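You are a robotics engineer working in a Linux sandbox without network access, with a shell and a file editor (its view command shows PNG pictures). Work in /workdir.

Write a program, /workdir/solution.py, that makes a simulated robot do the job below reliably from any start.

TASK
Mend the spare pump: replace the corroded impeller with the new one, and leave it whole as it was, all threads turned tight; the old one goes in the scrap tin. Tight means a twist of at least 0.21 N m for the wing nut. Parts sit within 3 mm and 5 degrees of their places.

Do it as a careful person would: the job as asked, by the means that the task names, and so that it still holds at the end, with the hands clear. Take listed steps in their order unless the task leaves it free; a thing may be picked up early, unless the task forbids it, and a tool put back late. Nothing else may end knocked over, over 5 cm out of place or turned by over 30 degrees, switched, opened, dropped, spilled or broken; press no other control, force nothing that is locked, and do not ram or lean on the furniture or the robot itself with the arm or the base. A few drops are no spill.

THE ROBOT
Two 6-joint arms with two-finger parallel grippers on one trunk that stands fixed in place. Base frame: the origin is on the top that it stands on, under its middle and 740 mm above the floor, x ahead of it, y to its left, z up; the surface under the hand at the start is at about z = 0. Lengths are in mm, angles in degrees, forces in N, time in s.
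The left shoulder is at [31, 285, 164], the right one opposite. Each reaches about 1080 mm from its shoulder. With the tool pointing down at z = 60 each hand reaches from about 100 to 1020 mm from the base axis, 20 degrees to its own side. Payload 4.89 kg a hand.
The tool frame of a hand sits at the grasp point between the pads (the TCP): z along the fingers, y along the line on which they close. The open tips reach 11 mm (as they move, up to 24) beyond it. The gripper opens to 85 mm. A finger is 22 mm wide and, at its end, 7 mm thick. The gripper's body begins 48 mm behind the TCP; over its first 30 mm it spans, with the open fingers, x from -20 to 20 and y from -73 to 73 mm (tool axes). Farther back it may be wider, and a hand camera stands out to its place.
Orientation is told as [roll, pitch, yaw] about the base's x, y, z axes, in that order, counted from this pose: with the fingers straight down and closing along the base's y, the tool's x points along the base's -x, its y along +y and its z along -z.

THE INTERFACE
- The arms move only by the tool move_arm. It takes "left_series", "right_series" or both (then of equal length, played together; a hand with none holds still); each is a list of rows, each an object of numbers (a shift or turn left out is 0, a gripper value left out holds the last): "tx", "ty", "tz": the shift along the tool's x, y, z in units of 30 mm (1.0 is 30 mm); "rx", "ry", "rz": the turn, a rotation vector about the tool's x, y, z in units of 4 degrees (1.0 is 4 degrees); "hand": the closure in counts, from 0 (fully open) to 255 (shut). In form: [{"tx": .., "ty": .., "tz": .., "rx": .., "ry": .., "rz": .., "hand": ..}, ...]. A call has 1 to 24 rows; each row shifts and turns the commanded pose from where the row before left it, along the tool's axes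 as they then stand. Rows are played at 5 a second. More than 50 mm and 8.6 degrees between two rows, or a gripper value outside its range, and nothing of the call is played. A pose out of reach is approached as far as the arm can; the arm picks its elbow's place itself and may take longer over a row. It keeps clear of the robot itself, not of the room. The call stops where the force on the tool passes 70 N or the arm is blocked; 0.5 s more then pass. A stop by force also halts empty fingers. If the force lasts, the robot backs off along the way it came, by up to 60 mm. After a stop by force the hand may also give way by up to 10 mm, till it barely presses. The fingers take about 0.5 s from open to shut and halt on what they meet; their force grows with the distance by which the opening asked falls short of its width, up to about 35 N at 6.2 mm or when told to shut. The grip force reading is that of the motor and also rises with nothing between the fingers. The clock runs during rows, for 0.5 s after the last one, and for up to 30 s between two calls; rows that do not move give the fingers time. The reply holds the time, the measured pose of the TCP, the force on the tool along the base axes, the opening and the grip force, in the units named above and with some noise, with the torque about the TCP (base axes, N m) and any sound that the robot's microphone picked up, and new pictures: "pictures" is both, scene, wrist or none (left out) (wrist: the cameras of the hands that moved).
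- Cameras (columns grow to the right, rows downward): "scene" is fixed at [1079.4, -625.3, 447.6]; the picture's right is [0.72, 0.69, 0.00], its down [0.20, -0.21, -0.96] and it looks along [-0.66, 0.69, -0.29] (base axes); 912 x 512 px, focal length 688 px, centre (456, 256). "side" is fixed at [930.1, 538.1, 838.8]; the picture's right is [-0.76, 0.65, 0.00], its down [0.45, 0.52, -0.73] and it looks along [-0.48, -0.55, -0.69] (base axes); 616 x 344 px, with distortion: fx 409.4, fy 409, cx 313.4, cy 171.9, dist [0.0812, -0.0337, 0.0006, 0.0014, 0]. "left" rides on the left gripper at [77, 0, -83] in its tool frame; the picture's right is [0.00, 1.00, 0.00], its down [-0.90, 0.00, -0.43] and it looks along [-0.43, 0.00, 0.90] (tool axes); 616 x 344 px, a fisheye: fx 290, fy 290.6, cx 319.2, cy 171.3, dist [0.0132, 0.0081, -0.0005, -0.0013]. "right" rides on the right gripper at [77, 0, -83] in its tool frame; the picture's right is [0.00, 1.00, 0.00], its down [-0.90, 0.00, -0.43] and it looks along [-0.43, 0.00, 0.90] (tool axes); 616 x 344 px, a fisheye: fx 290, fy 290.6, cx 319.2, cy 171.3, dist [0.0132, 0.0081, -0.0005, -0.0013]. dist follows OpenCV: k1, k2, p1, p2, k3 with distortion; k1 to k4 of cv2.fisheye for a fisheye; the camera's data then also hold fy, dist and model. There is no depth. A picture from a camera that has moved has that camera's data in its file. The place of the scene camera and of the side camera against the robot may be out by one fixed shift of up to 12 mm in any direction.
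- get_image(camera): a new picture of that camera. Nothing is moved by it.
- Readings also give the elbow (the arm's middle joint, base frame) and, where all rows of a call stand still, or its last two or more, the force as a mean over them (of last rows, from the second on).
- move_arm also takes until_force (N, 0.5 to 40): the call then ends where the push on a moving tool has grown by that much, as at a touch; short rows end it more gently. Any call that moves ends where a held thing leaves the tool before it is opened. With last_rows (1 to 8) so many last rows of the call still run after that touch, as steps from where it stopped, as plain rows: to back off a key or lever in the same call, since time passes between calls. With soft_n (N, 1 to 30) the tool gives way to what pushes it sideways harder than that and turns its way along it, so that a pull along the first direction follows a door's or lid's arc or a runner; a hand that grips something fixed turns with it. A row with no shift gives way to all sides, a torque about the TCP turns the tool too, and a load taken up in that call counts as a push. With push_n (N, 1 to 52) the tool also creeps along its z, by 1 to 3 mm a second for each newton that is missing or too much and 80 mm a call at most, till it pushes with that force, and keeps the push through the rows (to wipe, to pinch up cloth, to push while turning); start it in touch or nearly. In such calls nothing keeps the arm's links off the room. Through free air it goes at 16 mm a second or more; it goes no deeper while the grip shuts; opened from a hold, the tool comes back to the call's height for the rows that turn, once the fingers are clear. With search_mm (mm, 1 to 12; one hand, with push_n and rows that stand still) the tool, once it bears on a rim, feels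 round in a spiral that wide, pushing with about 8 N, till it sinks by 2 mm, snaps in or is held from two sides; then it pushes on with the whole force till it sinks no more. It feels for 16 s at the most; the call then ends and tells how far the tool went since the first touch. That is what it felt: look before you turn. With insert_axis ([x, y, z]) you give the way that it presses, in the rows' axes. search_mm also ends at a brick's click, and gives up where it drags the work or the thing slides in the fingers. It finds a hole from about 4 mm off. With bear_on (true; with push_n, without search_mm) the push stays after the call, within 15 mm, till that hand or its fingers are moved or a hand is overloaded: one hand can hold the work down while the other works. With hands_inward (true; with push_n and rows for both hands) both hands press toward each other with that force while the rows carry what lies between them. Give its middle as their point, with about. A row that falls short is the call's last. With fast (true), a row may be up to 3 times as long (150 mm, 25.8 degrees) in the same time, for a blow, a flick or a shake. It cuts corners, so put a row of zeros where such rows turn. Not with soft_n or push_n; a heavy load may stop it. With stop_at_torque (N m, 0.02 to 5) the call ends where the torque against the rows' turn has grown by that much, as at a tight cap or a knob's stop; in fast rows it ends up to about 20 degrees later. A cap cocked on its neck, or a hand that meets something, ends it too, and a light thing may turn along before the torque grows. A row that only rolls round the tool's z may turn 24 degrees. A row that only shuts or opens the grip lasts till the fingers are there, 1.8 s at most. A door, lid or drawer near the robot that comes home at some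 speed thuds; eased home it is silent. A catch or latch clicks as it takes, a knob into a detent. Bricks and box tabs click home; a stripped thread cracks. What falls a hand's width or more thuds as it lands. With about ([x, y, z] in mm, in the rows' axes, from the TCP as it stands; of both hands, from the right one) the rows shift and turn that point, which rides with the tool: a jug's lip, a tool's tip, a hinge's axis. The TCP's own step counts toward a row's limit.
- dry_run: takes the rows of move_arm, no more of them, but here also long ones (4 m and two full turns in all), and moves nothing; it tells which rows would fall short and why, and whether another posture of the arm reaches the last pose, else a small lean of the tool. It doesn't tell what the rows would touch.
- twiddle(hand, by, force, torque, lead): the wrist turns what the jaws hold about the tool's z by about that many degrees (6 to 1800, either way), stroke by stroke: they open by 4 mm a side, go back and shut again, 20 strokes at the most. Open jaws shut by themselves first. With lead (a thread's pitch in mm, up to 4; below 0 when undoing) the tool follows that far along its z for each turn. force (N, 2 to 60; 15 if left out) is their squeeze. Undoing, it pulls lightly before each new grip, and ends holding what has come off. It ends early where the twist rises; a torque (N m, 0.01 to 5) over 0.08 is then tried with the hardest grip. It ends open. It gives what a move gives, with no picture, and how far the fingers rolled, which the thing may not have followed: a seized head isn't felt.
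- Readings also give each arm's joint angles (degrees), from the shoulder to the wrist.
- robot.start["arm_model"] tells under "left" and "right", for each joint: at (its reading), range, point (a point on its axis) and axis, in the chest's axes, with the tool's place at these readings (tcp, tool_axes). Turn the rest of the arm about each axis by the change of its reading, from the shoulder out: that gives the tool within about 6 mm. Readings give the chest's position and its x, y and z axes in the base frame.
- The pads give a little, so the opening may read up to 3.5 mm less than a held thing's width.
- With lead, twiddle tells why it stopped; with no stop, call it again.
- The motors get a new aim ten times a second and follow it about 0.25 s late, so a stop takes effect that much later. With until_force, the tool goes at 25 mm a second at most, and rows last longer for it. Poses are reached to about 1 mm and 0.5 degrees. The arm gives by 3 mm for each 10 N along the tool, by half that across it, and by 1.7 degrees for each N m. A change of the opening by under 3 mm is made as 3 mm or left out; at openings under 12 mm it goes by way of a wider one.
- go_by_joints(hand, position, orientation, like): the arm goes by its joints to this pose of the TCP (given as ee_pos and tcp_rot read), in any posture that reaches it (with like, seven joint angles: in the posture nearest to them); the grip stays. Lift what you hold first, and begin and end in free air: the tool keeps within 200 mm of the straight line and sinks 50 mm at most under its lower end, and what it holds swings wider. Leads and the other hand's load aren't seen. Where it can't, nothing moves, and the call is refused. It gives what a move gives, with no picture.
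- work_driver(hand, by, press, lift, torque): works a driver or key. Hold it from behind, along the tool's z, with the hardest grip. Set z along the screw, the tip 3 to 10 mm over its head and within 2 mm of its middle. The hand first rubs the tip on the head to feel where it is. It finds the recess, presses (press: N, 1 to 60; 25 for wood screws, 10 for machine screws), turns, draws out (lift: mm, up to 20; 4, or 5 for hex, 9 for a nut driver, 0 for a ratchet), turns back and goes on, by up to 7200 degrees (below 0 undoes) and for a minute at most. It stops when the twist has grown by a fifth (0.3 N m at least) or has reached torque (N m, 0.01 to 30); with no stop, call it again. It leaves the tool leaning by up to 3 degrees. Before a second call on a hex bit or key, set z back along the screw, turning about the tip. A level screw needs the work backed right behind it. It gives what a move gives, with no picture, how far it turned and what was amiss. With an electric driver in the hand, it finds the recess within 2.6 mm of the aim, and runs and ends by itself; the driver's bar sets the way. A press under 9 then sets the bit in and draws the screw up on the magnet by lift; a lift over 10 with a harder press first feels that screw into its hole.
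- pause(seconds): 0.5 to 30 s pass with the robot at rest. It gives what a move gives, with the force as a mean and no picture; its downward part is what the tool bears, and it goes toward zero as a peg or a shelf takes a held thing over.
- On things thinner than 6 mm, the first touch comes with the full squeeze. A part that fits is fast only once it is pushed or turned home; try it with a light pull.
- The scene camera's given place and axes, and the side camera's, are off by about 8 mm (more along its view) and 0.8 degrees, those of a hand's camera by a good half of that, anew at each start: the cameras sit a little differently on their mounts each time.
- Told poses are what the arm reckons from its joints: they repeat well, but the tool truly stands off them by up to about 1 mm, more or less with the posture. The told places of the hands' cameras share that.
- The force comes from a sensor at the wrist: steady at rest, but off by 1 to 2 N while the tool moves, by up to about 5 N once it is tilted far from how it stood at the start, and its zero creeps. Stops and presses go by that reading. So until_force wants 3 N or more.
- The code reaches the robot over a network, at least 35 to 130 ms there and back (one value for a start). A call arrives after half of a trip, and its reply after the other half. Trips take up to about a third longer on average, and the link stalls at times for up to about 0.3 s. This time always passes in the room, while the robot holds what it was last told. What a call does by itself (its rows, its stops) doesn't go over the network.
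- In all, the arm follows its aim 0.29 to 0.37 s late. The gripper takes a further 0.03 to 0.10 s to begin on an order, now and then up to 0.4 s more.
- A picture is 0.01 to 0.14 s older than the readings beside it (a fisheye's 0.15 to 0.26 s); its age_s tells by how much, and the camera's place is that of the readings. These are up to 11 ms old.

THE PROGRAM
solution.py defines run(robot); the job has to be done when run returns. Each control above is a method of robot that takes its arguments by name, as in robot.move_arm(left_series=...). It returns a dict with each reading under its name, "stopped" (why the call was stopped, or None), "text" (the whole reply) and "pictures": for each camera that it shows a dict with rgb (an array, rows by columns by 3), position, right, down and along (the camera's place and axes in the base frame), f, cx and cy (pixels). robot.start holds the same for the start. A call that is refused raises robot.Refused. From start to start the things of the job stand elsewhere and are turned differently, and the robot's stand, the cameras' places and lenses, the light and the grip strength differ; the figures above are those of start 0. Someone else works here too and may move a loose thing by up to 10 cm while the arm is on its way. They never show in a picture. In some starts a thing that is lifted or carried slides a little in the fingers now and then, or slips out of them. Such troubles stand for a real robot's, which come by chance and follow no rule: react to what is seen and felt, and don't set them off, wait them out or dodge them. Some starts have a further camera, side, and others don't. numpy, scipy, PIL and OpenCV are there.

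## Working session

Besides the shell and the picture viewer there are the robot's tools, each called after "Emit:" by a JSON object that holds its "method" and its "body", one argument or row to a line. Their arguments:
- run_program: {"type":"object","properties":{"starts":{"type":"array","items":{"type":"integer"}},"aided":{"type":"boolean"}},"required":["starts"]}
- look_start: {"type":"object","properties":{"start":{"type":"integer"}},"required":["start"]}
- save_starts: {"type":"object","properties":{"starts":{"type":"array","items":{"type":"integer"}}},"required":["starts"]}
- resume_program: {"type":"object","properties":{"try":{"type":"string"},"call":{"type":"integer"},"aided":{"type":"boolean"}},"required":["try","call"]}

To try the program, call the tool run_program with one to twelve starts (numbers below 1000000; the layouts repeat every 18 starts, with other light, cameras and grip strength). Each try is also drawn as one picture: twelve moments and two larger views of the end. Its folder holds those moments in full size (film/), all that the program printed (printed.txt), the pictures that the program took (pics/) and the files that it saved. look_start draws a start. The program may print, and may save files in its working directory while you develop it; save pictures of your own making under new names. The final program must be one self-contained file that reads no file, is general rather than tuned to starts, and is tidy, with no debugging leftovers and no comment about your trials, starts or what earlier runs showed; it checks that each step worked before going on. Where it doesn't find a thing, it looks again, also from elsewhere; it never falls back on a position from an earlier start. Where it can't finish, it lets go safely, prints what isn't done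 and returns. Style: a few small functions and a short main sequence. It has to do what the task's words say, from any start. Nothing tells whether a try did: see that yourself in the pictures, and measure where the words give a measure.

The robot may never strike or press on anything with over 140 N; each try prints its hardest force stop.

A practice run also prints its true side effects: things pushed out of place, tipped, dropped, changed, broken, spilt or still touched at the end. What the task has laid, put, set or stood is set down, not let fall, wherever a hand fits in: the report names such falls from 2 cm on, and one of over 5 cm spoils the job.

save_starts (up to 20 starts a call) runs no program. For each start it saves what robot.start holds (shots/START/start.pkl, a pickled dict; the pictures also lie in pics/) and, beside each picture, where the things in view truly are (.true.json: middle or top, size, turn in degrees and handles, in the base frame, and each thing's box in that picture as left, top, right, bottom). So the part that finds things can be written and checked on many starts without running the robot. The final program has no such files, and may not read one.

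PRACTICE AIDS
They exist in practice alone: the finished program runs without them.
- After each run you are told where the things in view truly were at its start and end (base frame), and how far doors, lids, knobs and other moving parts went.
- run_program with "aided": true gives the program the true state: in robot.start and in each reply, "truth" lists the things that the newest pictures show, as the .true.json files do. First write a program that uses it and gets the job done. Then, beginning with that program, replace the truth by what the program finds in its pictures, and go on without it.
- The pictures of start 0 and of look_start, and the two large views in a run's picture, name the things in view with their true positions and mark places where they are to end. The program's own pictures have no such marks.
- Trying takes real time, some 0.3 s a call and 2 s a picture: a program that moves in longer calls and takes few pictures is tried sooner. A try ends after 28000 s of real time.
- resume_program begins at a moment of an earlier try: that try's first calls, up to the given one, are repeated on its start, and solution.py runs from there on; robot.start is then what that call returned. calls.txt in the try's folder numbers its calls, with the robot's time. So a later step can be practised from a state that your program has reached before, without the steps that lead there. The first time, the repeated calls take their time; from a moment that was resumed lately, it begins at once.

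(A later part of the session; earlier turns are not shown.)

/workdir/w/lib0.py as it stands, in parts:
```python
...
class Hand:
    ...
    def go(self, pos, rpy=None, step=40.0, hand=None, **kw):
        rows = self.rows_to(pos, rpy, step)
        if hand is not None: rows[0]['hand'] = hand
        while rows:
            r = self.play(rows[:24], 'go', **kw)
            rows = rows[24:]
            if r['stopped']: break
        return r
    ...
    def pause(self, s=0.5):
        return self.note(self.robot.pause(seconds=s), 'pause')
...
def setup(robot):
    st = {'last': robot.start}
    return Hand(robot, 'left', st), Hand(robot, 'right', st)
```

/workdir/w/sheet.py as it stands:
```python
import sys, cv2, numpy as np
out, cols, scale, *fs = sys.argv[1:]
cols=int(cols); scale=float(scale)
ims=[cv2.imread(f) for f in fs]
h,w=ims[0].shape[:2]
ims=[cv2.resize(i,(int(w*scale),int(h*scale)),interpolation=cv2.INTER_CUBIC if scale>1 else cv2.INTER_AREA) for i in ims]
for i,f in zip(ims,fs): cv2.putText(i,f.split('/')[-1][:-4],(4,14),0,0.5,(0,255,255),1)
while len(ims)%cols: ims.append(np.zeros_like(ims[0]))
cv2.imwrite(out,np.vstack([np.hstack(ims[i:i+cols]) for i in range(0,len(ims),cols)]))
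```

Emit:
{"method": "run_program", "body": {
  "starts": [0],
  "aided": true
}}

```text
start 0: the program ran to its end; ended at 130 s after 15 calls; force stops 0; side effects: none; picture: runs/004_start0/film.png
truly, at the start (base frame, mm): pump motor middle [492.0, 8.0, 71.0], turned 50.0 degrees; new impeller middle [387.0, 359.0, 19.0], turned 80.0 degrees; pump cover middle [493.0, 7.0, 138.0], turned 50.0 degrees; wing nut middle [531.0, 53.0, 139.0], turned 50.0 degrees; wing nut middle [454.0, -38.0, 139.0], turned 50.0 degrees; spare scrap top [437.0, -239.0, 4.0], turned 106.0 degrees; pump board middle [461.0, 365.0, 5.0], turned 91.0 degrees; scrap tin middle [437.0, -239.0, 16.0], turned 106.0 degrees
truly, at the end (base frame, mm): pump motor middle [493.0, 7.0, 71.0], turned 49.0 degrees; new impeller middle [387.0, 359.0, 19.0], turned 80.0 degrees; pump cover middle [493.0, 7.0, 138.0], turned 49.0 degrees; wing nut middle [532.0, 53.0, 141.0], turned -118.0 degrees; wing nut middle [454.0, -38.0, 139.0], turned 49.0 degrees; spare scrap top [437.0, -239.0, 4.0], turned 106.0 degrees; scrap tin middle [437.0, -239.0, 16.0], turned 106.0 degrees; pump board middle [461.0, 365.0, 5.0], turned 91.0 degrees; spare pump leaflet middle [191.0, -73.0, 133.0], turned 97.0 degrees
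1 stop 
[4.0] left go pos [530.9, 52.6, 155.1] rot [-0.1, -0.1, 49.9] F [0.5, 0.1, 0.4] T [-0.01, 0.08, -0.01] w 41.9 g 0.1 stop 
[4.9] left go pos [530.9, 54.3, 155.2] rot [0.0, 0.4, 50.0] F [-0.5, 0.1, 0.0] T [-0.03, -0.06, 0.0] w 41.9 g 0.1 stop 
[5.7] left go pos [530.8, 52.7, 155.1] rot [-0.1, -0.1, 49.9] F [-0.2, -0.2, 0.4] T [0.03, -0.02, -0.01] w 41.9 g 0.1 stop 
[6.8] left grip pos [531.0, 52.6, 155.3] rot [-0.2, -0.1, 49.9] F [0.7, -1.0, 0.9] T [-0.03, -0.09, -0.02] w 16.7 g 35.2 stop 
[7.8] left pause pos [531.0, 52.6, 155.3] rot [-0.2, -0.1, 49.9] F [1.0, -1.0, 1.0] T [-0.05, -0.07, 0.0] w 16.7 g 34.8 stop 
[21.3] left twiddle {'by': -90, 'lead': -1.25, 'force': 30, 'torque': 0.6} pos [530.5, 50.5, 156.6] rot [-0.3, -0.2, 80.2] F [0.0, 0.1, 0.1] T [0.0, 0.01, -0.01] w 25.9 g 0.1 stop 
      >> fingers rolled: -90.0 | strokes: 2
    T pump motor [492.0, 8.0, 71.0] [150.0, 151.0, 142.0] 50.0 0 [0.0, 142.0] {}
    T new impeller [387.0, 359.0, 19.0] [66.0, 66.0, 20.0] 80.0 0 [9.0, 29.0] {}
    T pump cover [493.0, 7.0, 138.0] [141.0, 94.0, 32.0] 50.0 0 [122.0, 154.0] {}
    T wing nut [531.0, 53.0, 139.0] [33.0, 17.0, 22.0] 104.0 0 [128.0, 150.0] {}
    T wing nut [454.0, -38.0, 139.0] [33.0, 17.0, 22.0] 50.0 0 [128.0, 150.0] {}
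[76.6] left twiddle {'by': -360, 'lead': -1.25, 'force': 30} pos [531.5, 53.2, 158.7] rot [0.0, -0.5, -140.4] F [-0.1, -0.2, -0.3] T [0.03, -0.01, 0.0] w 44.8 g 0.0 stop 
      >> fingers rolled: -360.0 | strokes: 3
    T pump motor [492.0, 8.0, 71.0] [150.0, 151.0, 142.0] 50.0 0 [0.0, 142.0] {}
    T new impeller [387.0, 359.0, 19.0] [66.0, 66.0, 20.0] 80.0 0 [9.0, 29.0] {}
    T pump cover [492.0, 8.0, 138.0] [141.0, 94.0, 32.0] 50.0 0 [122.0, 154.0] {}
    T wing nut [531.0, 53.0, 140.0] [33.0, 17.0, 22.0] 17.0 0 [129.0, 151.0] {}
    T wing nut [454.0, -38.0, 139.0] [33.0, 17.0, 22.0] 50.0 0 [128.0, 150.0] {}
[129.4] left twiddle {'by': -720, 'lead': -1.25, 'force': 30} pos [530.4, 50.4, 160.8] rot [0.2, 0.5, 40.0] F [0.3, 0.4, -0.3] T [-0.07, 0.09, -0.02] w 24.8 g 0.0 stop 
      >> fingers rolled: -720.0 | strokes: 5
    T pump motor [493.0, 7.0, 71.0] [150.0, 151.0, 142.0] 49.0 0 [0.0, 142.0] {}
    T new impeller [387.0, 359.0, 19.0] [66.0, 66.0, 20.0] 80.0 0 [9.0, 29.0] {}
    T pump cover [493.0, 7.0, 138.0] [141.0, 94.0, 32.0] 49.0 0 [122.0, 154.0] {}
    T wing nut [532.0, 53.0, 141.0] [33.0, 17.0, 22.0] -118.0 0 [130.0, 152.0] {}
    T wing nut [454.0, -38.0, 139.0] [33.0, 17.0, 22.0] 49.0 0 [128.0, 150.0] {}
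```

```bash
cd /workdir; cat > w/e.py <<'E'
def run(robot):
    L, R = setup(robot)
    L.go([530, 53, 220], [0, 0, 0])
    def st(**k):
        r = robot.move_arm(left_series=[{a: b / (30 if a[0] == 't' else 4) for a, b in k.items()}])
        print(k, r['left_ee_pos'], r['left_tcp_rot'], r['left_joint angles'], end=' ')
        r = robot.pause(seconds=1.0)
        print(r['left_ee_pos'], r['left_tcp_rot'])
    st(tx=0)
    for k in ('tx', 'ty', 'tz'):
        for v in (0.3, 0.3, -0.3, -0.3, 5, -5, -5, 5):
            st(**{k: v})
    for k in ('rx', 'ry', 'rz'):
        for v in (0.1, -0.1, 2, -2, -2, 2):
            st(**{k: v})
E
cat w/lib0.py w/e.py > solution.py
```

```text
(no output)
```

Emit:
{"method": "run_program", "body": {
  "starts": [0],
  "aided": true
}}

```text
start 0: the program ran to its end; ended at 104 s after 87 calls; force stops 0; side effects: none; picture: runs/005_start0/film.png
truly, at the start (base frame, mm): pump motor middle [492.0, 8.0, 71.0], turned 50.0 degrees; new impeller middle [387.0, 359.0, 19.0], turned 80.0 degrees; pump cover middle [493.0, 7.0, 138.0], turned 50.0 degrees; wing nut middle [531.0, 53.0, 139.0], turned 50.0 degrees; wing nut middle [454.0, -38.0, 139.0], turned 50.0 degrees; spare scrap top [437.0, -239.0, 4.0], turned 106.0 degrees; pump board middle [461.0, 365.0, 5.0], turned 91.0 degrees; scrap tin middle [437.0, -239.0, 16.0], turned 106.0 degrees
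truly, at the end (base frame, mm): pump motor middle [492.0, 8.0, 71.0], turned 50.0 degrees; new impeller middle [387.0, 359.0, 19.0], turned 80.0 degrees; pump cover middle [493.0, 7.0, 138.0], turned 50.0 degrees; wing nut middle [531.0, 53.0, 139.0], turned 50.0 degrees; wing nut middle [454.0, -38.0, 139.0], turned 50.0 degrees; spare scrap top [437.0, -239.0, 4.0], turned 106.0 degrees; scrap tin middle [437.0, -239.0, 16.0], turned 106.0 degrees; spare pump leaflet middle [191.0, -73.0, 133.0], turned 97.0 degrees; pump board middle [461.0, 365.0, 5.0], turned 91.0 degrees
6.2, 90.0, 25.0] [529.7, 52.5, 224.9] [0.0, 0.0, 0.0]
{'tz': 5} [529.9, 52.6, 219.8] [0.0, 0.0, 0.0] [25.0, 14.5, 0.0, 92.4, 106.9, 90.0, 25.0] [529.9, 52.6, 219.9] [0.0, 0.0, 0.0]
{'rx': 0.1} [529.8, 52.6, 219.9] [0.0, 0.0, 0.0] [25.0, 14.5, 0.0, 92.4, 106.9, 90.0, 25.0] [529.9, 52.6, 219.9] [0.0, 0.0, 0.0]
{'rx': -0.1} [529.8, 52.6, 219.9] [0.0, 0.0, 0.0] [25.0, 14.5, 0.0, 92.4, 106.9, 90.0, 25.0] [529.8, 52.6, 219.9] [0.0, 0.0, 0.0]
{'rx': 2} [529.7, 52.9, 220.0] [-2.1, 0.0, 0.0] [24.2, 13.8, 0.0, 93.5, 108.1, 88.1, 24.2] [529.9, 53.0, 219.9] [-2.1, 0.0, 0.0]
{'rx': -2} [530.0, 52.7, 219.9] [0.2, 0.0, 0.0] [25.1, 14.5, 0.0, 92.3, 106.8, 90.2, 25.1] [529.9, 52.7, 220.0] [0.2, 0.0, 0.0]
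{'rx': -2} [529.9, 52.5, 220.0] [1.8, -0.1, 0.0] [25.7, 15.0, 0.0, 91.5, 105.8, 91.6, 25.8] [530.0, 52.6, 220.0] [1.8, -0.1, 0.0]
{'rx': 2} [530.0, 52.7, 219.9] [0.2, 0.0, 0.0] [25.1, 14.5, 0.0, 92.3, 106.8, 90.2, 25.1] [529.9, 52.7, 219.9] [0.2, 0.0, 0.0]
{'ry': 0.1} [529.9, 52.7, 219.9] [0.2, 0.0, 0.0] [25.1, 14.5, 0.0, 92.3, 106.8, 90.2, 25.1] [529.9, 52.7, 219.9] [0.2, 0.0, 0.0]
{'ry': -0.1} [529.9, 52.7, 219.9] [0.2, 0.0, 0.0] [25.1, 14.5, 0.0, 92.3, 106.8, 90.2, 25.1] [529.9, 52.7, 219.9] [0.2, 0.0, 0.0]
{'ry': 2} [529.9, 52.8, 219.9] [-0.1, 1.7, 0.0] [24.7, 15.1, 0.0, 91.2, 104.7, 89.2, 24.7] [529.9, 52.9, 219.9] [-0.1, 1.7, 0.0]
{'ry': -2} [529.9, 52.9, 219.7] [-0.1, 0.0, 0.0] [25.0, 14.4, 0.0, 92.5, 106.9, 89.9, 25.0] [529.9, 53.0, 219.7] [-0.1, 0.1, 0.0]
{'ry': -2} [529.4, 53.1, 219.9] [0.1, -2.1, 0.0] [25.4, 13.6, 0.0, 94.0, 109.5, 91.0, 25.4] [529.7, 53.0, 219.8] [0.0, -2.1, 0.0]
{'ry': 2} [530.1, 52.9, 219.7] [0.1, 0.0, 0.0] [25.0, 14.5, 0.0, 92.4, 106.8, 90.0, 25.0] [530.1, 52.9, 219.8] [0.1, 0.0, 0.0]
{'rz': 0.1} [530.1, 53.0, 219.8] [0.1, 0.0, 0.0] [25.0, 14.5, 0.0, 92.4, 106.8, 90.1, 25.0] [530.1, 52.9, 219.8] [0.1, 0.0, 0.0]
{'rz': -0.1} [530.1, 53.0, 219.8] [0.1, 0.0, 0.0] [25.0, 14.5, 0.0, 92.4, 106.8, 90.1, 25.0] [530.1, 52.9, 219.8] [0.1, 0.0, 0.0]
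{'rz': 2} [530.1, 52.9, 219.8] [0.1, 0.0, -2.0] [25.0, 14.5, 0.0, 92.4, 106.8, 90.0, 23.0] [530.1, 52.9, 219.8] [0.1, 0.0, -2.0]
{'rz': -2} [530.1, 52.9, 219.7] [0.1, 0.0, 0.2] [25.0, 14.5, 0.0, 92.4, 106.8, 90.0, 25.2] [530.1, 52.9, 219.7] [0.1, 0.0, 0.1]
{'rz': -2} [530.1, 52.9, 219.7] [0.1, 0.0, 1.8] [25.0, 14.5, 0.0, 92.4, 106.9, 90.0, 26.8] [530.1, 52.9, 219.7] [0.1, 0.0, 1.8]
{'rz': 2} [530.1, 52.9, 219.7] [0.1, 0.0, 0.1] [25.0, 14.5, 0.0, 92.4, 106.9, 90.0, 25.1] [530.1, 52.9, 219.7] [0.1, 0.0, 0.1]
```

```bash
cd /workdir; head -24 runs/005_start0/printed.txt
```

```text
[1.7] left go pos [529.6, 52.6, 219.8] rot [0.2, 0.1, 0.0] F [0.6, 0.3, 0.0] T [-0.04, 0.1, -0.02] w 85.1 g 0.0 stop 
{'tx': 0} [529.9, 53.0, 219.5] [0.0, 0.0, 0.0] [25.0, 14.4, 0.0, 92.5, 106.9, 90.0, 25.0] [529.9, 53.0, 219.6] [0.0, 0.0, 0.0]
{'tx': 0.3} [529.9, 53.0, 219.6] [0.0, 0.0, 0.0] [25.0, 14.4, 0.0, 92.5, 106.9, 90.0, 25.0] [529.9, 53.0, 219.6] [0.0, 0.0, 0.0]
{'tx': 0.3} [529.9, 53.0, 219.6] [0.0, 0.0, 0.0] [25.0, 14.4, 0.0, 92.5, 106.9, 90.0, 25.0] [529.9, 53.0, 219.6] [0.0, 0.0, 0.0]
{'tx': -0.3} [529.9, 53.0, 219.6] [0.0, 0.0, 0.0] [25.0, 14.4, 0.0, 92.5, 106.9, 90.0, 25.0] [529.9, 53.0, 219.6] [0.0, 0.0, 0.0]
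{'tx': -0.3} [529.9, 53.0, 219.6] [0.0, 0.0, 0.0] [25.0, 14.4, 0.0, 92.5, 106.9, 90.0, 25.0] [529.9, 53.0, 219.5] [0.0, 0.0, 0.0]
{'tx': 5} [525.1, 53.2, 219.4] [0.0, 0.0, 0.0] [25.2, 13.9, 0.0, 93.2, 107.1, 90.0, 25.2] [525.2, 53.2, 219.4] [0.0, 0.0, 0.0]
{'tx': -5} [529.7, 52.8, 219.4] [0.0, 0.0, 0.0] [25.0, 14.4, 0.0, 92.5, 106.9, 90.0, 25.0] [529.6, 52.8, 219.5] [0.0, 0.0, 0.0]
{'tx': -5} [533.9, 52.5, 219.7] [0.0, 0.0, 0.0] [24.9, 14.9, 0.0, 91.9, 106.7, 90.0, 24.8] [533.9, 52.4, 219.7] [0.0, 0.0, 0.0]
{'tx': 5} [529.5, 52.6, 219.2] [0.0, 0.0, 0.0] [25.0, 14.4, 0.0, 92.5, 107.0, 90.0, 25.0] [529.6, 52.7, 219.2] [0.0, 0.0, 0.0]
{'ty': 0.3} [529.6, 52.7, 219.2] [0.0, 0.0, 0.0] [25.0, 14.4, 0.0, 92.5, 106.9, 90.0, 25.0] [529.6, 52.7, 219.2] [0.0, 0.0, 0.0]
{'ty': 0.3} [529.6, 52.7, 219.2] [0.0, 0.0, 0.0] [25.0, 14.4, 0.0, 92.5, 106.9, 90.0, 25.0] [529.6, 52.7, 219.2] [0.0, 0.0, 0.0]
{'ty': -0.3} [529.6, 52.7, 219.2] [0.0, 0.0, 0.0] [25.0, 14.4, 0.0, 92.5, 106.9, 90.0, 25.0] [529.6, 52.7, 219.2] [0.0, 0.0, 0.0]
{'ty': -0.3} [529.6, 52.7, 219.2] [0.0, 0.0, 0.0] [25.0, 14.4, 0.0, 92.5, 106.9, 90.0, 25.0] [529.6, 52.7, 219.2] [0.0, 0.0, 0.0]
{'ty': 5} [529.6, 57.6, 219.4] [0.0, 0.0, 0.0] [24.6, 14.0, 0.0, 93.1, 107.1, 90.0, 24.6] [529.6, 57.6, 219.3] [0.0, 0.0, 0.0]
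{'ty': -5} [529.6, 53.0, 219.3] [0.0, 0.0, 0.0] [25.0, 14.4, 0.0, 92.5, 106.9, 90.0, 25.0] [529.6, 53.1, 219.4] [0.0, 0.0, 0.0]
{'ty': -5} [529.7, 48.3, 219.3] [0.0, 0.0, 0.0] [25.4, 14.8, 0.0, 92.0, 106.8, 90.0, 25.4] [529.8, 48.4, 219.4] [0.0, 0.0, 0.0]
{'ty': 5} [530.1, 52.9, 219.4] [0.0, 0.0, 0.0] [25.0, 14.4, 0.0, 92.5, 107.0, 90.0, 25.0] [530.0, 52.7, 219.3] [0.0, 0.0, 0.0]
{'tz': 0.3} [530.0, 52.7, 219.3] [0.0, 0.0, 0.0] [25.0, 14.5, 0.0, 92.5, 106.9, 90.0, 25.0] [530.0, 52.7, 219.3] [0.0, 0.0, 0.0]
{'tz': 0.3} [530.0, 52.7, 219.3] [0.0, 0.0, 0.0] [25.0, 14.5, 0.0, 92.5, 106.9, 90.0, 25.0] [530.0, 52.7, 219.3] [0.0, 0.0, 0.0]
{'tz': -0.3} [530.0, 52.7, 219.3] [0.0, 0.0, 0.0] [25.0, 14.5, 0.0, 92.5, 106.9, 90.0, 25.0] [530.0, 52.7, 219.3] [0.0, 0.0, 0.0]
{'tz': -0.3} [530.0, 52.7, 219.3] [0.0, 0.0, 0.0] [25.0, 14.5, 0.0, 92.5, 106.9, 90.0, 25.0] [530.0, 52.7, 219.3] [0.0, 0.0, 0.0]
{'tz': 5} [529.8, 52.5, 214.5] [0.0, 0.0, 0.0] [25.0, 14.7, 0.0, 92.9, 107.6, 90.0, 25.0] [529.8, 52.5, 214.7] [0.0, 0.0, 0.0]
{'tz': -5} [530.0, 52.6, 220.2] [0.0, 0.0, 0.0] [25.0, 14.4, 0.0, 92.4, 106.8, 90.0, 25.0] [530.0, 52.6, 220.0] [0.0, 0.0, 0.0]
```

```bash
cd /workdir; cat > w/lib0.py <<'E'
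import numpy as np, cv2, json, pickle
from scipy.spatial.transform import Rotation as Rot

DOWN = np.diag([-1.0, 1.0, -1.0])
TIP = 23.5

def tool_axes(rpy):
    return Rot.from_euler('xyz', rpy, degrees=True).as_matrix() @ DOWN

def counts(width):
    return float(np.clip(255 * (1 - width / 85.0), 0, 255))

def wrap(a, period=360.0):
    return (a + period / 2) % period - period / 2

class Hand:
    def __init__(self, robot, name, state):
        self.robot, self.name, self.state = robot, name, state
        self.quiet = False
        self.sync()
    def sync(self):
        self.aim = self.pos
        self.aim_yaw = self.yaw
    def read(self, key):
        return self.state['last'][self.name + '_' + key]
    @property
    def pos(self): return np.array(self.read('ee_pos'), float)
    @property
    def axes(self): return tool_axes(self.read('tcp_rot'))
    @property
    def yaw(self):
        j = self.read('joint angles')
        rough = (j[6] - j[0]) * (1 if self.name == 'left' else -1)
        return rough + wrap(self.read('tcp_rot')[2] - rough)
    @property
    def width(self): return self.read('gripper_width')
    @property
    def force(self): return np.array(self.read('contact_force'), float)
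    def note(self, r, tag=''):
        self.state['last'] = r
        n = self.name
        if self.quiet: return r
        f = lambda v: ' '.join(str(x) for x in v)
        print(f"[{r['time_s']:.0f}] {n[0]} {tag} p {f(r[n+'_ee_pos'])} r {f(r[n+'_tcp_rot'])} F {f(r[n+'_contact_force'])} T {f(r[n+'_ft_torque'])} w {r[n+'_gripper_width']} g {r[n+'_gripper_force']} {('STOP ' + str(r['stopped'])[:80]) if r['stopped'] else ''}")
        extra = [l for l in r['text'].split('\n') if not l.startswith(('left_', 'right_', 'time_s', 'chest', 'pictures', 'truth', 'left joints', 'right joints', 'stopped in row'))]
        if extra: print('      >>', ' | '.join(extra)[:400])
        return r
    def play(self, rows, tag='', **kw):
        return self.note(self.robot.move_arm(**{self.name + '_series': rows}, **kw), tag)
    def rows_to(self, pos, yaw, step=40.0, turn=22.0):
        d = np.asarray(pos, float) - self.aim
        dy = yaw - self.aim_yaw
        if np.linalg.norm(d) > 0: turn = min(turn, 8.0)
        n = int(max(1, np.ceil(np.linalg.norm(d) / step), np.ceil(abs(dy) / turn)))
        rows = []
        for i in range(n):
            t = tool_axes([0, 0, self.aim_yaw + dy * i / n]).T @ d / n / 30
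            rows.append(dict(tx=t[0], ty=t[1], tz=t[2], rz=-dy / n / 4))
        return [{k: float(v) for k, v in r.items() if abs(v) > 1e-9} or {'tx': 0.0} for r in rows]
    def go(self, pos=None, yaw=None, step=40.0, turn=22.0, hand=None, tag='go', **kw):
        pos = self.aim if pos is None else np.asarray(pos, float)
        yaw = self.aim_yaw if yaw is None else yaw
        rows = self.rows_to(pos, yaw, step, turn)
        if hand is not None: rows[0]['hand'] = hand
        while rows:
            r = self.play(rows[:24], tag, **kw)
            rows = rows[24:]
            if r['stopped']: break
        if r['stopped']:
            d = pos - self.aim
            if d @ d > 0: self.aim = self.aim + d * np.clip((self.pos - self.aim) @ d / (d @ d), 0, 1)
            if yaw != self.aim_yaw: self.aim_yaw = self.yaw
        else:
            self.aim, self.aim_yaw = pos.copy(), yaw
        return r
    def by(self, dz, **kw):
        return self.go(self.aim + [0, 0, dz], **kw)
    def grip(self, c, **kw):
        return self.play([{'hand': c}], 'grip', **kw)
    def pause(self, s=0.5):
        return self.note(self.robot.pause(seconds=s), 'pause')
    def twiddle(self, **kw):
        r = self.note(self.robot.twiddle(hand=self.name, **kw), 'twiddle ' + str(kw))
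        self.sync()
        return r
    def look(self, cam=None):
        return self.robot.get_image(camera=cam or self.name)
    def truth(self, cam='scene'):
        return self.robot.get_image(camera=cam)['truth']

def show(t, skip=('board', 'scrap', 'leaflet'), only=None):
    for x in t:
        if only and only not in x['name']: continue
        if not any(k in x['name'] for k in skip): print('    T', x['name'], x.get('centre'), x['size'], x['yaw'], x.get('tilt'), x.get('foot_top_z'), {k: v for k, v in x.items() if k not in ('box','name','centre','size','yaw','tilt','foot_top_z')} or '')
def setup(robot):
    st = {'last': robot.start}
    return Hand(robot, 'left', st), Hand(robot, 'right', st)
E
cat > w/e.py <<'E'
def run(robot):
    L, R = setup(robot)
    T = robot.start['truth']
    nuts = sorted([t for t in T if t['name'] == 'wing nut'], key=lambda t: -t['centre'][1])
    R.go([400, -480, 400])
    for n, spot in zip(nuts, ([500, 270], [560, 270])):
        p = n['centre']
        a = n['yaw'] - 180
        L.go([p[0], p[1], 230], a, hand=counts(46))
        z = 154.5
        for k in range(22):
            L.quiet = True
            L.go([p[0], p[1], z])
            L.grip(255)
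            L.quiet = k > 0 and False
            if k == 0:
                for q in range(4): L.go(yaw=a + 3 * (q + 1), tag='crack')
            L.quiet = True
            L.go(yaw=a + 180)
            L.quiet = False
            L.by(2.5, tag=f'pull {k}')
            if k % 3 == 0: show(L.truth('left'), only='wing')
            if L.force[2] > -2.5:
                L.by(3, tag='pull more')
                if L.force[2] > -2.5: break
            L.quiet = True
            z += 0.6
            L.go([p[0], p[1], z])
            L.grip(counts(46))
            L.go(yaw=a)
        L.quiet = False
        L.by(30)
        show(L.truth('left'), only='wing')
        L.go([p[0], p[1], 230], a + 130)
        L.go([*spot, 230]); L.go([*spot, 45])
        L.go([*spot, 25], until_force=3, step=5)
        L.grip(counts(46))
        L.by(25)
        show(L.truth('left'), only='wing')
        L.go([*spot, 230])
    L.go([533, 8, 230], 0)
    show(L.truth('left'))
E
cat w/lib0.py w/e.py > solution.py
```

```text
(no output)
```

Emit:
{"method": "run_program", "body": {
  "starts": [0],
  "aided": true
}}

```text
start 0: the program ran to its end; ended at 289 s after 223 calls; force stops 0; side effects: none; picture: runs/006_start0/film.png
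truly, at the start (base frame, mm): pump motor middle [492.0, 8.0, 71.0], turned 50.0 degrees; new impeller middle [387.0, 359.0, 19.0], turned 80.0 degrees; pump cover middle [493.0, 7.0, 138.0], turned 50.0 degrees; wing nut middle [531.0, 53.0, 139.0], turned 50.0 degrees; wing nut middle [454.0, -38.0, 139.0], turned 50.0 degrees; spare scrap top [437.0, -239.0, 4.0], turned 106.0 degrees; pump board middle [461.0, 365.0, 5.0], turned 91.0 degrees; scrap tin middle [437.0, -239.0, 16.0], turned 106.0 degrees
truly, at the end (base frame, mm): pump motor middle [492.0, 8.0, 71.0], turned 50.0 degrees; new impeller middle [387.0, 359.0, 19.0], turned 80.0 degrees; pump cover middle [492.0, 8.0, 138.0], turned 50.0 degrees; wing nut middle [499.0, 270.0, 20.0], turned -180.0 degrees; wing nut middle [560.0, 270.0, 20.0], turned -177.0 degrees; spare scrap top [437.0, -239.0, 4.0], turned 106.0 degrees; scrap tin middle [437.0, -239.0, 16.0], turned 106.0 degrees; spare pump leaflet middle [200.0, -76.0, 133.0], turned 99.0 degrees; pump board middle [461.0, 365.0, 5.0], turned 91.0 degrees
50.1 F -0.6 -3.5 -4.5 T -0.01 0.17 -0.02 w 16.7 g 34.7 
[244] l pull 9 p 453.3 -38.3 160.0 r -0.1 0.0 50.1 F -1.3 -2.9 -4.3 T -0.02 0.02 -0.04 w 16.7 g 34.6 
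    T wing nut [499.0, 270.0, 20.0] [33.0, 17.0, 22.0] -180.0 0 [9.0, 31.0] 
    T wing nut [453.0, -38.0, 144.0] [33.0, 17.0, 22.0] 52.0 0 [133.0, 155.0] 
[254] l pull 10 p 453.0 -38.6 160.6 r -0.2 0.1 50.0 F -0.9 -2.6 -4.4 T -0.15 0.04 -0.04 w 16.7 g 34.8 
[264] l pull 11 p 453.7 -38.5 161.5 r 0.0 0.2 50.2 F -1.0 -2.9 -4.3 T -0.06 0.04 -0.04 w 16.7 g 35.1 
[274] l pull 12 p 454.4 -37.8 163.9 r 0.2 0.2 50.2 F 0.3 0.0 -0.7 T 0.0 0.04 -0.01 w 16.7 g 35.1 
    T wing nut [499.0, 270.0, 20.0] [33.0, 17.0, 22.0] -180.0 0 [9.0, 31.0] 
    T wing nut [455.0, -37.0, 148.0] [33.0, 17.0, 22.0] -127.0 0 [137.0, 159.0] 
[274] l pull more p 454.2 -37.8 166.9 r 0.2 0.1 50.0 F 0.6 0.1 -0.7 T -0.02 0.09 -0.01 w 16.7 g 35.0 
[275] l go p 454.0 -37.5 196.4 r 0.2 0.1 49.9 F 0.5 -0.2 -0.8 T 0.02 0.07 -0.01 w 16.7 g 34.8 
    T wing nut [499.0, 270.0, 20.0] [33.0, 17.0, 22.0] -180.0 0 [9.0, 31.0] 
    T wing nut [454.0, -37.0, 180.0] [33.0, 17.0, 22.0] -128.0 0 [169.0, 191.0] 
[277] l go p 453.9 -37.6 230.0 r -0.1 0.0 0.1 F 0.7 -0.3 -0.5 T 0.03 0.14 -0.02 w 16.7 g 35.0 
[280] l go p 559.9 270.4 229.9 r -0.1 0.1 0.2 F 0.5 -0.1 -0.5 T 0.04 0.08 -0.01 w 16.7 g 34.5 
[282] l go p 560.1 270.6 44.8 r -0.1 0.0 0.2 F 0.4 -0.2 -0.2 T 0.0 0.08 0.0 w 16.7 g 35.0 
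[283] l go p 559.9 270.4 36.2 r -0.1 0.1 0.2 F 0.2 -0.1 0.7 T -0.03 0.07 -0.02 w 16.7 g 35.0 STOP stopped in row 4 (left hand): the force on the tool changed by as much as was as
[284] l grip p 560.6 269.4 35.9 r -0.1 0.1 0.2 F 0.4 0.1 0.5 T 0.0 0.06 0.0 w 46.1 g 0.0 
[285] l go p 560.3 269.6 61.0 r -0.1 0.0 0.2 F 0.5 -0.5 -0.8 T 0.07 0.1 -0.02 w 46.1 g 0.2 
    T wing nut [499.0, 270.0, 20.0] [33.0, 17.0, 22.0] -180.0 0 [9.0, 31.0] 
    T wing nut [560.0, 270.0, 20.0] [33.0, 17.0, 22.0] -177.0 0 [9.0, 31.0] 
[286] l go p 559.9 269.7 230.9 r -0.1 0.0 0.2 F 0.2 -0.1 -0.6 T 0.0 0.06 -0.02 w 46.1 g 0.0 
[288] l go p 532.7 8.0 230.2 r 0.0 0.1 0.2 F 0.6 0.7 0.0 T -0.09 0.1 -0.02 w 46.1 g 0.1 
    T pump motor [492.0, 8.0, 71.0] [150.0, 151.0, 142.0] 50.0 0 [0.0, 142.0] 
    T new impeller [387.0, 359.0, 19.0] [66.0, 66.0, 20.0] 80.0 0 [9.0, 29.0] 
    T pump cover [492.0, 8.0, 138.0] [141.0, 94.0, 32.0] 50.0 0 [122.0, 154.0] 
    T wing nut [499.0, 270.0, 20.0] [33.0, 17.0, 22.0] -180.0 0 [9.0, 31.0] 
    T wing nut [560.0, 270.0, 20.0] [33.0, 17.0, 22.0] -177.0 0 [9.0, 31.0]
```

```bash
cd /workdir; head -42 runs/006_start0/printed.txt
```

```text
[2] r go p 400.0 -479.3 399.4 r 0.3 -0.1 0.0 F 0.1 0.2 0.1 T -0.03 0.03 -0.01 w 85.1 g 0.1 
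[6] l go p 530.9 52.5 229.3 r -0.1 0.1 -130.2 F 0.1 0.2 0.4 T -0.01 0.03 -0.01 w 46.4 g 0.0 
[9] l crack p 531.3 52.9 154.1 r -0.1 0.1 -127.4 F 1.8 -0.6 0.0 T 0.04 0.11 -0.12 w 16.7 g 35.3 
[10] l crack p 531.3 52.9 154.1 r -0.1 0.1 -124.4 F 0.1 -0.1 0.9 T 0.03 0.07 -0.08 w 16.7 g 34.4 
[11] l crack p 531.4 52.9 154.1 r -0.1 0.1 -121.1 F 0.0 0.1 0.5 T -0.01 0.0 -0.05 w 16.7 g 35.0 
[12] l crack p 531.4 52.9 154.1 r -0.1 0.1 -118.2 F 0.0 -0.5 0.6 T 0.1 -0.01 -0.07 w 16.7 g 35.1 
[15] l pull 0 p 532.0 53.6 154.7 r -0.1 0.0 50.2 F 4.1 1.0 -4.5 T 0.11 0.06 -0.01 w 16.7 g 34.9 
    T wing nut [531.0, 53.0, 139.0] [33.0, 17.0, 22.0] -130.0 0 [128.0, 150.0] 
    T wing nut [454.0, -38.0, 139.0] [33.0, 17.0, 22.0] 50.0 0 [128.0, 150.0] 
[24] l pull 1 p 532.0 53.7 155.1 r -0.3 -0.3 50.2 F 3.2 1.2 -4.0 T -0.02 -0.06 -0.01 w 16.7 g 34.5 
[34] l pull 2 p 531.6 53.4 155.6 r 0.1 -0.3 50.1 F 3.8 0.6 -4.8 T 0.11 0.05 -0.02 w 16.7 g 34.6 
[44] l pull 3 p 531.8 53.7 155.9 r 0.0 -0.2 50.2 F 4.3 0.6 -4.9 T 0.05 -0.05 -0.05 w 16.7 g 35.2 
    T wing nut [531.0, 53.0, 141.0] [33.0, 17.0, 22.0] 50.0 0 [130.0, 152.0] 
    T wing nut [454.0, -38.0, 139.0] [33.0, 17.0, 22.0] 50.0 0 [128.0, 150.0] 
[54] l pull 4 p 531.7 53.8 157.3 r -0.3 -0.3 49.9 F 3.4 1.5 -2.2 T -0.04 0.01 0.0 w 16.7 g 34.8 
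[54] l pull more p 531.6 53.8 157.4 r -0.2 -0.3 50.0 F 5.1 0.0 -8.9 T 0.0 -0.05 0.02 w 16.7 g 35.0 
[64] l pull 5 p 531.6 53.7 157.8 r 0.2 -0.3 50.2 F 3.6 0.8 -3.9 T 0.06 -0.04 -0.02 w 16.7 g 34.7 
[73] l pull 6 p 531.7 53.8 158.3 r 0.2 -0.3 50.2 F 3.5 1.3 -4.7 T 0.03 -0.07 -0.03 w 16.7 g 34.7 
    T wing nut [531.0, 54.0, 142.0] [33.0, 17.0, 22.0] -130.0 0 [131.0, 154.0] 
    T wing nut [454.0, -38.0, 139.0] [33.0, 17.0, 22.0] 50.0 0 [128.0, 150.0] 
[83] l pull 7 p 531.7 53.9 158.7 r 0.1 -0.2 50.2 F 3.7 0.7 -4.4 T 0.11 -0.03 -0.03 w 16.7 g 35.5 
[93] l pull 8 p 531.5 53.9 159.4 r -0.1 -0.3 50.3 F 3.2 1.2 -4.8 T -0.02 -0.13 -0.04 w 16.7 g 35.1 
[102] l pull 9 p 531.8 54.1 159.9 r 0.1 -0.1 50.4 F 3.9 0.5 -4.7 T 0.18 -0.04 0.01 w 16.7 g 34.7 
    T wing nut [531.0, 54.0, 144.0] [33.0, 17.0, 22.0] 50.0 0 [133.0, 155.0] 
    T wing nut [454.0, -38.0, 139.0] [33.0, 17.0, 22.0] 50.0 0 [128.0, 150.0] 
[112] l pull 10 p 531.4 53.7 160.6 r 0.0 -0.2 50.2 F 3.3 1.2 -4.8 T 0.0 -0.07 -0.03 w 16.7 g 35.2 
[121] l pull 11 p 531.5 53.8 161.3 r 0.1 -0.3 50.1 F 3.3 1.8 -4.6 T -0.03 -0.05 -0.04 w 16.7 g 34.9 
[131] l pull 12 p 531.4 53.7 163.1 r 0.1 -0.2 50.2 F 1.6 2.3 -0.9 T 0.07 -0.09 -0.02 w 16.7 g 34.9 
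    T wing nut [531.0, 53.0, 147.0] [33.0, 17.0, 22.0] -130.0 0 [136.0, 158.0] 
    T wing nut [454.0, -38.0, 139.0] [33.0, 17.0, 22.0] 50.0 0 [128.0, 150.0] 
[132] l pull more p 530.6 52.7 165.9 r 0.1 0.0 49.9 F 0.4 -0.1 -0.3 T 0.01 0.09 -0.02 w 16.7 g 35.1 
[133] l go p 530.7 52.9 196.6 r 0.1 0.0 49.8 F 0.7 -0.3 0.2 T 0.05 0.12 -0.03 w 16.7 g 34.3 
    T wing nut [530.0, 53.0, 181.0] [33.0, 17.0, 22.0] -130.0 0 [169.0, 192.0] 
    T wing nut [454.0, -38.0, 139.0] [33.0, 17.0, 22.0] 50.0 0 [128.0, 150.0] 
[135] l go p 530.6 52.9 229.6 r -0.1 -0.1 0.1 F 0.1 0.0 -0.1 T -0.01 0.04 -0.02 w 16.7 g 34.8 
[137] l go p 499.7 270.5 229.5 r -0.1 -0.1 0.2 F -0.1 -0.6 -0.2 T 0.08 0.03 -0.01 w 16.7 g 35.0 
[139] l go p 499.3 270.6 44.5 r -0.1 -0.1 0.2 F 0.5 -0.7 0.3 T 0.08 0.1 0.01 w 16.7 g 34.0 
[140] l go p 499.8 270.3 36.3 r -0.1 -0.1 0.2 F 0.2 -0.3 1.0 T 0.0 0.02 -0.01 w 16.7 g 34.9 STOP stopped in row 4 (left hand): the force on the tool changed by as much as was as
[141] l grip p 499.7 270.3 36.2 r -0.1 -0.1 0.2 F 0.0 -0.1 0.2 T 0.0 0.02 -0.02 w 46.1 g 0.0 
[142] l go p 499.6 270.3 61.7 r -0.1 -0.1 0.2 F 0.3 -0.1 -0.4 T 0.02 0.05 0.0 w 46.1 g 0.1 
    T wing nut [499.0, 270.0, 20.0] [33.0, 17.0, 22.0] -180.0 0 [9.0, 31.0] 
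    T wing nut [454.0, -38.0, 139.0] [33.0, 17.0, 22.0] 50.0 0 [128.0, 150.0] 
```

```bash
cd /workdir; tail -3 runs/006_start0/calls.txt | cut -c1-200; cat > w/e.py <<'E'
def run(robot):
    L, R = setup(robot)
    c = [492.3, 7.7]
    L.go([*c, 230], -40, hand=counts(60))
    L.go([*c, 161])
    L.grip(255)
    L.by(3); L.by(3); L.by(5)
    show(L.truth('left'))
    L.go([*c, 230])
    L.pause()
    L.look('scene')
    L.go([530, 400, 230])
    L.go([530, 400, 60])
    L.go([530, 400, 25], until_force=4, step=5)
    L.grip(counts(60))
    L.by(30)
    show(L.truth('left'))
    L.go([530, 400, 230])
    L.go([c[0] + 50, c[1], 210], 0, hand=0)
    show(L.truth('left'))
    L.go([c[0] + 10, c[1], 180], 0)
    L.look()
    L.go([c[0], c[1], 175], -40)
    L.look()
    L.go([c[0], c[1], 175], 50)
    L.look()
    L.go([c[0], c[1], 300], 0)
    show(L.truth('scene'))
E
cat w/lib0.py w/e.py > solution.py
```

```text
221 286.3 s move_arm
222 288.5 s move_arm
223 288.6 s get_image
```

Emit:
{"method": "resume_program", "body": {
  "try": "runs/006_start0",
  "call": 222,
  "aided": true
}}

```text
start 0: the program ran to its end; ended at 316 s after 27 calls; force stops 0; side effects: none; picture: runs/007_start0/film.png
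truly, at the start (base frame, mm): pump motor middle [492.0, 8.0, 71.0], turned 50.0 degrees; new impeller middle [387.0, 359.0, 19.0], turned 80.0 degrees; pump cover middle [493.0, 7.0, 138.0], turned 50.0 degrees; wing nut middle [531.0, 53.0, 139.0], turned 50.0 degrees; wing nut middle [454.0, -38.0, 139.0], turned 50.0 degrees; spare scrap top [437.0, -239.0, 4.0], turned 106.0 degrees; pump board middle [461.0, 365.0, 5.0], turned 91.0 degrees; scrap tin middle [437.0, -239.0, 16.0], turned 106.0 degrees
truly, at the end (base frame, mm): pump motor middle [492.0, 8.0, 71.0], turned 50.0 degrees; new impeller middle [387.0, 359.0, 19.0], turned 80.0 degrees; pump cover middle [532.0, 399.0, 25.0], turned 50.0 degrees; shaft retainer middle [492.0, 8.0, 140.0], turned 50.0 degrees; wing nut middle [499.0, 270.0, 20.0], turned -180.0 degrees; wing nut middle [560.0, 270.0, 20.0], turned -177.0 degrees; corroded impeller middle [492.0, 8.0, 122.0], turned 50.0 degrees; spare scrap top [437.0, -239.0, 4.0], turned 106.0 degrees; spare pump leaflet middle [200.0, -76.0, 133.0], turned 99.0 degrees; scrap tin middle [437.0, -239.0, 16.0], turned 106.0 degrees
rip p 532.0 399.7 47.9 r -0.1 -0.1 -40.1 F 0.1 0.2 -0.3 T -0.04 0.05 0.0 w 60.5 g 0.1 
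[305] l go p 531.9 399.8 77.8 r 0.0 -0.1 -40.1 F 0.6 0.3 -1.2 T -0.03 0.11 -0.03 w 60.5 g 0.0 
    T pump motor [492.0, 8.0, 71.0] [150.0, 151.0, 142.0] 50.0 0 [0.0, 142.0] 
    T new impeller [387.0, 359.0, 19.0] [66.0, 66.0, 20.0] 80.0 0 [9.0, 29.0] 
    T pump cover [532.0, 399.0, 25.0] [141.0, 94.0, 32.0] 50.0 0 [9.0, 41.0] 
    T shaft retainer [492.0, 8.0, 140.0] [17.0, 17.0, 15.0] 50.0 0 [132.0, 147.0] 
    T wing nut [499.0, 270.0, 20.0] [33.0, 17.0, 22.0] -180.0 0 [9.0, 31.0] 
    T wing nut [560.0, 270.0, 20.0] [33.0, 17.0, 22.0] -177.0 0 [9.0, 31.0] 
    T corroded impeller [492.0, 8.0, 122.0] [66.0, 66.0, 20.0] 50.0 0 [112.0, 132.0] 
    T flame spreader [415.0, 188.0, -288.0] [58.0, 58.0, 26.0] 90.0 0 [-301.0, -275.0] 
[306] l go p 532.1 399.9 230.0 r 0.0 -0.2 -40.1 F 0.2 -0.1 0.0 T 0.01 0.07 -0.01 w 60.5 g 0.1 
[309] l go p 542.4 7.8 209.6 r 0.1 -0.2 -0.2 F 0.1 0.5 -0.1 T -0.08 0.03 -0.02 w 85.1 g 0.1 
    T pump motor [492.0, 8.0, 71.0] [150.0, 151.0, 142.0] 50.0 0 [0.0, 142.0] 
    T new impeller [387.0, 359.0, 19.0] [66.0, 66.0, 20.0] 80.0 0 [9.0, 29.0] 
    T pump cover [532.0, 399.0, 25.0] [141.0, 94.0, 32.0] 50.0 0 [9.0, 41.0] 
    T shaft retainer [492.0, 8.0, 140.0] [17.0, 17.0, 15.0] 50.0 0 [132.0, 147.0] 
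    T wing nut [499.0, 270.0, 20.0] [33.0, 17.0, 22.0] -180.0 0 [9.0, 31.0] 
    T wing nut [560.0, 270.0, 20.0] [33.0, 17.0, 22.0] -177.0 0 [9.0, 31.0] 
    T corroded impeller [492.0, 8.0, 122.0] [66.0, 66.0, 20.0] 50.0 0 [112.0, 132.0] 
[310] l go p 502.7 7.8 180.2 r 0.0 -0.3 -0.2 F 0.7 0.7 -0.1 T -0.1 0.12 0.0 w 85.1 g 0.1 
[312] l go p 492.4 7.8 174.7 r 0.0 -0.2 -40.4 F 0.5 0.0 0.0 T 0.01 0.07 0.0 w 85.1 g 0.1 
[314] l go p 492.6 7.7 174.6 r 0.1 -0.3 49.7 F 0.7 0.5 -0.2 T -0.06 0.12 0.0 w 85.1 g 0.1 
[316] l go p 491.9 7.7 300.4 r -0.1 -0.1 -0.3 F -0.2 -0.2 -0.2 T 0.03 0.0 -0.01 w 85.1 g 0.0 
    T pump motor [492.0, 8.0, 71.0] [150.0, 151.0, 142.0] 50.0 0 [0.0, 142.0] 
    T new impeller [387.0, 359.0, 19.0] [66.0, 66.0, 20.0] 80.0 0 [9.0, 29.0] 
    T pump cover [532.0, 399.0, 25.0] [141.0, 94.0, 32.0] 50.0 0 [9.0, 41.0] 
    T shaft retainer [492.0, 8.0, 140.0] [17.0, 17.0, 15.0] 50.0 0 [132.0, 147.0] 
    T wing nut [499.0, 270.0, 20.0] [33.0, 17.0, 22.0] -180.0 0 [9.0, 31.0] 
    T wing nut [560.0, 270.0, 20.0] [33.0, 17.0, 22.0] -177.0 0 [9.0, 31.0] 
    T corroded impeller [492.0, 8.0, 122.0] [66.0, 66.0, 20.0] 50.0 0 [112.0, 132.0]
```

```bash
cd /workdir; grep -v '    T' runs/007_start0/printed.txt | head -12; ls runs/007_start0/pics/*.png; python3 w/sheet.py w/s.png 2 1.3 $(ls runs/007_start0/pics/*left.png | tail -6)
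```

```text
[290] l go p 492.4 8.2 230.0 r -0.1 -0.2 -40.2 F 0.9 0.3 -0.1 T -0.03 0.15 -0.01 w 59.9 g 0.2 
[291] l go p 491.8 8.2 160.5 r -0.1 -0.1 -40.1 F 0.2 0.1 0.1 T -0.01 0.04 0.02 w 59.9 g 0.1 
[293] l grip p 491.7 8.2 160.9 r -0.2 -0.1 -40.1 F -0.4 0.4 0.2 T -0.06 -0.06 0.0 w 38.0 g 34.5 
[293] l go p 491.7 8.0 163.2 r -0.1 -0.1 -40.1 F 0.3 0.2 -2.4 T -0.05 0.06 0.01 w 38.0 g 34.6 
[294] l go p 491.8 8.1 166.7 r -0.1 -0.1 -40.1 F 0.3 0.5 -2.8 T -0.07 0.07 -0.01 w 38.0 g 35.0 
[295] l go p 491.6 8.0 172.3 r -0.1 -0.1 -40.1 F 0.8 0.3 -3.1 T -0.05 0.13 -0.02 w 38.0 g 35.1 
[296] l go p 491.7 7.8 229.8 r -0.1 -0.1 -40.1 F 0.9 -0.4 -2.8 T 0.05 0.14 -0.01 w 38.0 g 34.8 
[297] l pause p 491.8 7.8 229.9 r -0.1 -0.1 -40.1 F 0.9 -0.1 -3.0 T 0.01 0.14 -0.01 w 38.0 g 34.9 
[300] l go p 531.8 400.3 230.6 r -0.1 -0.1 -40.1 F 0.5 0.0 -2.3 T 0.02 0.07 -0.01 w 38.0 g 34.8 
[302] l go p 531.9 399.9 60.4 r -0.1 -0.1 -40.1 F 0.6 0.1 -2.1 T -0.01 0.1 0.0 w 38.0 g 34.8 
[303] l go p 532.0 399.7 47.9 r -0.1 -0.1 -40.1 F 0.1 0.0 -2.4 T -0.02 0.05 0.0 w 38.0 g 35.3 STOP stopped in row 5 (left hand): the force on the tool changed by as much as was as
[304] l grip p 532.0 399.7 47.9 r -0.1 -0.1 -40.1 F 0.1 0.2 -0.3 T -0.04 0.05 0.0 w 60.5 g 0.1 
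runs/007_start0/pics/266_left.png
runs/007_start0/pics/269_scene.png
runs/007_start0/pics/275_left.png
runs/007_start0/pics/278_left.png
runs/007_start0/pics/280_left.png
runs/007_start0/pics/282_left.png
runs/007_start0/pics/285_left.png
runs/007_start0/pics/287_scene.png
```

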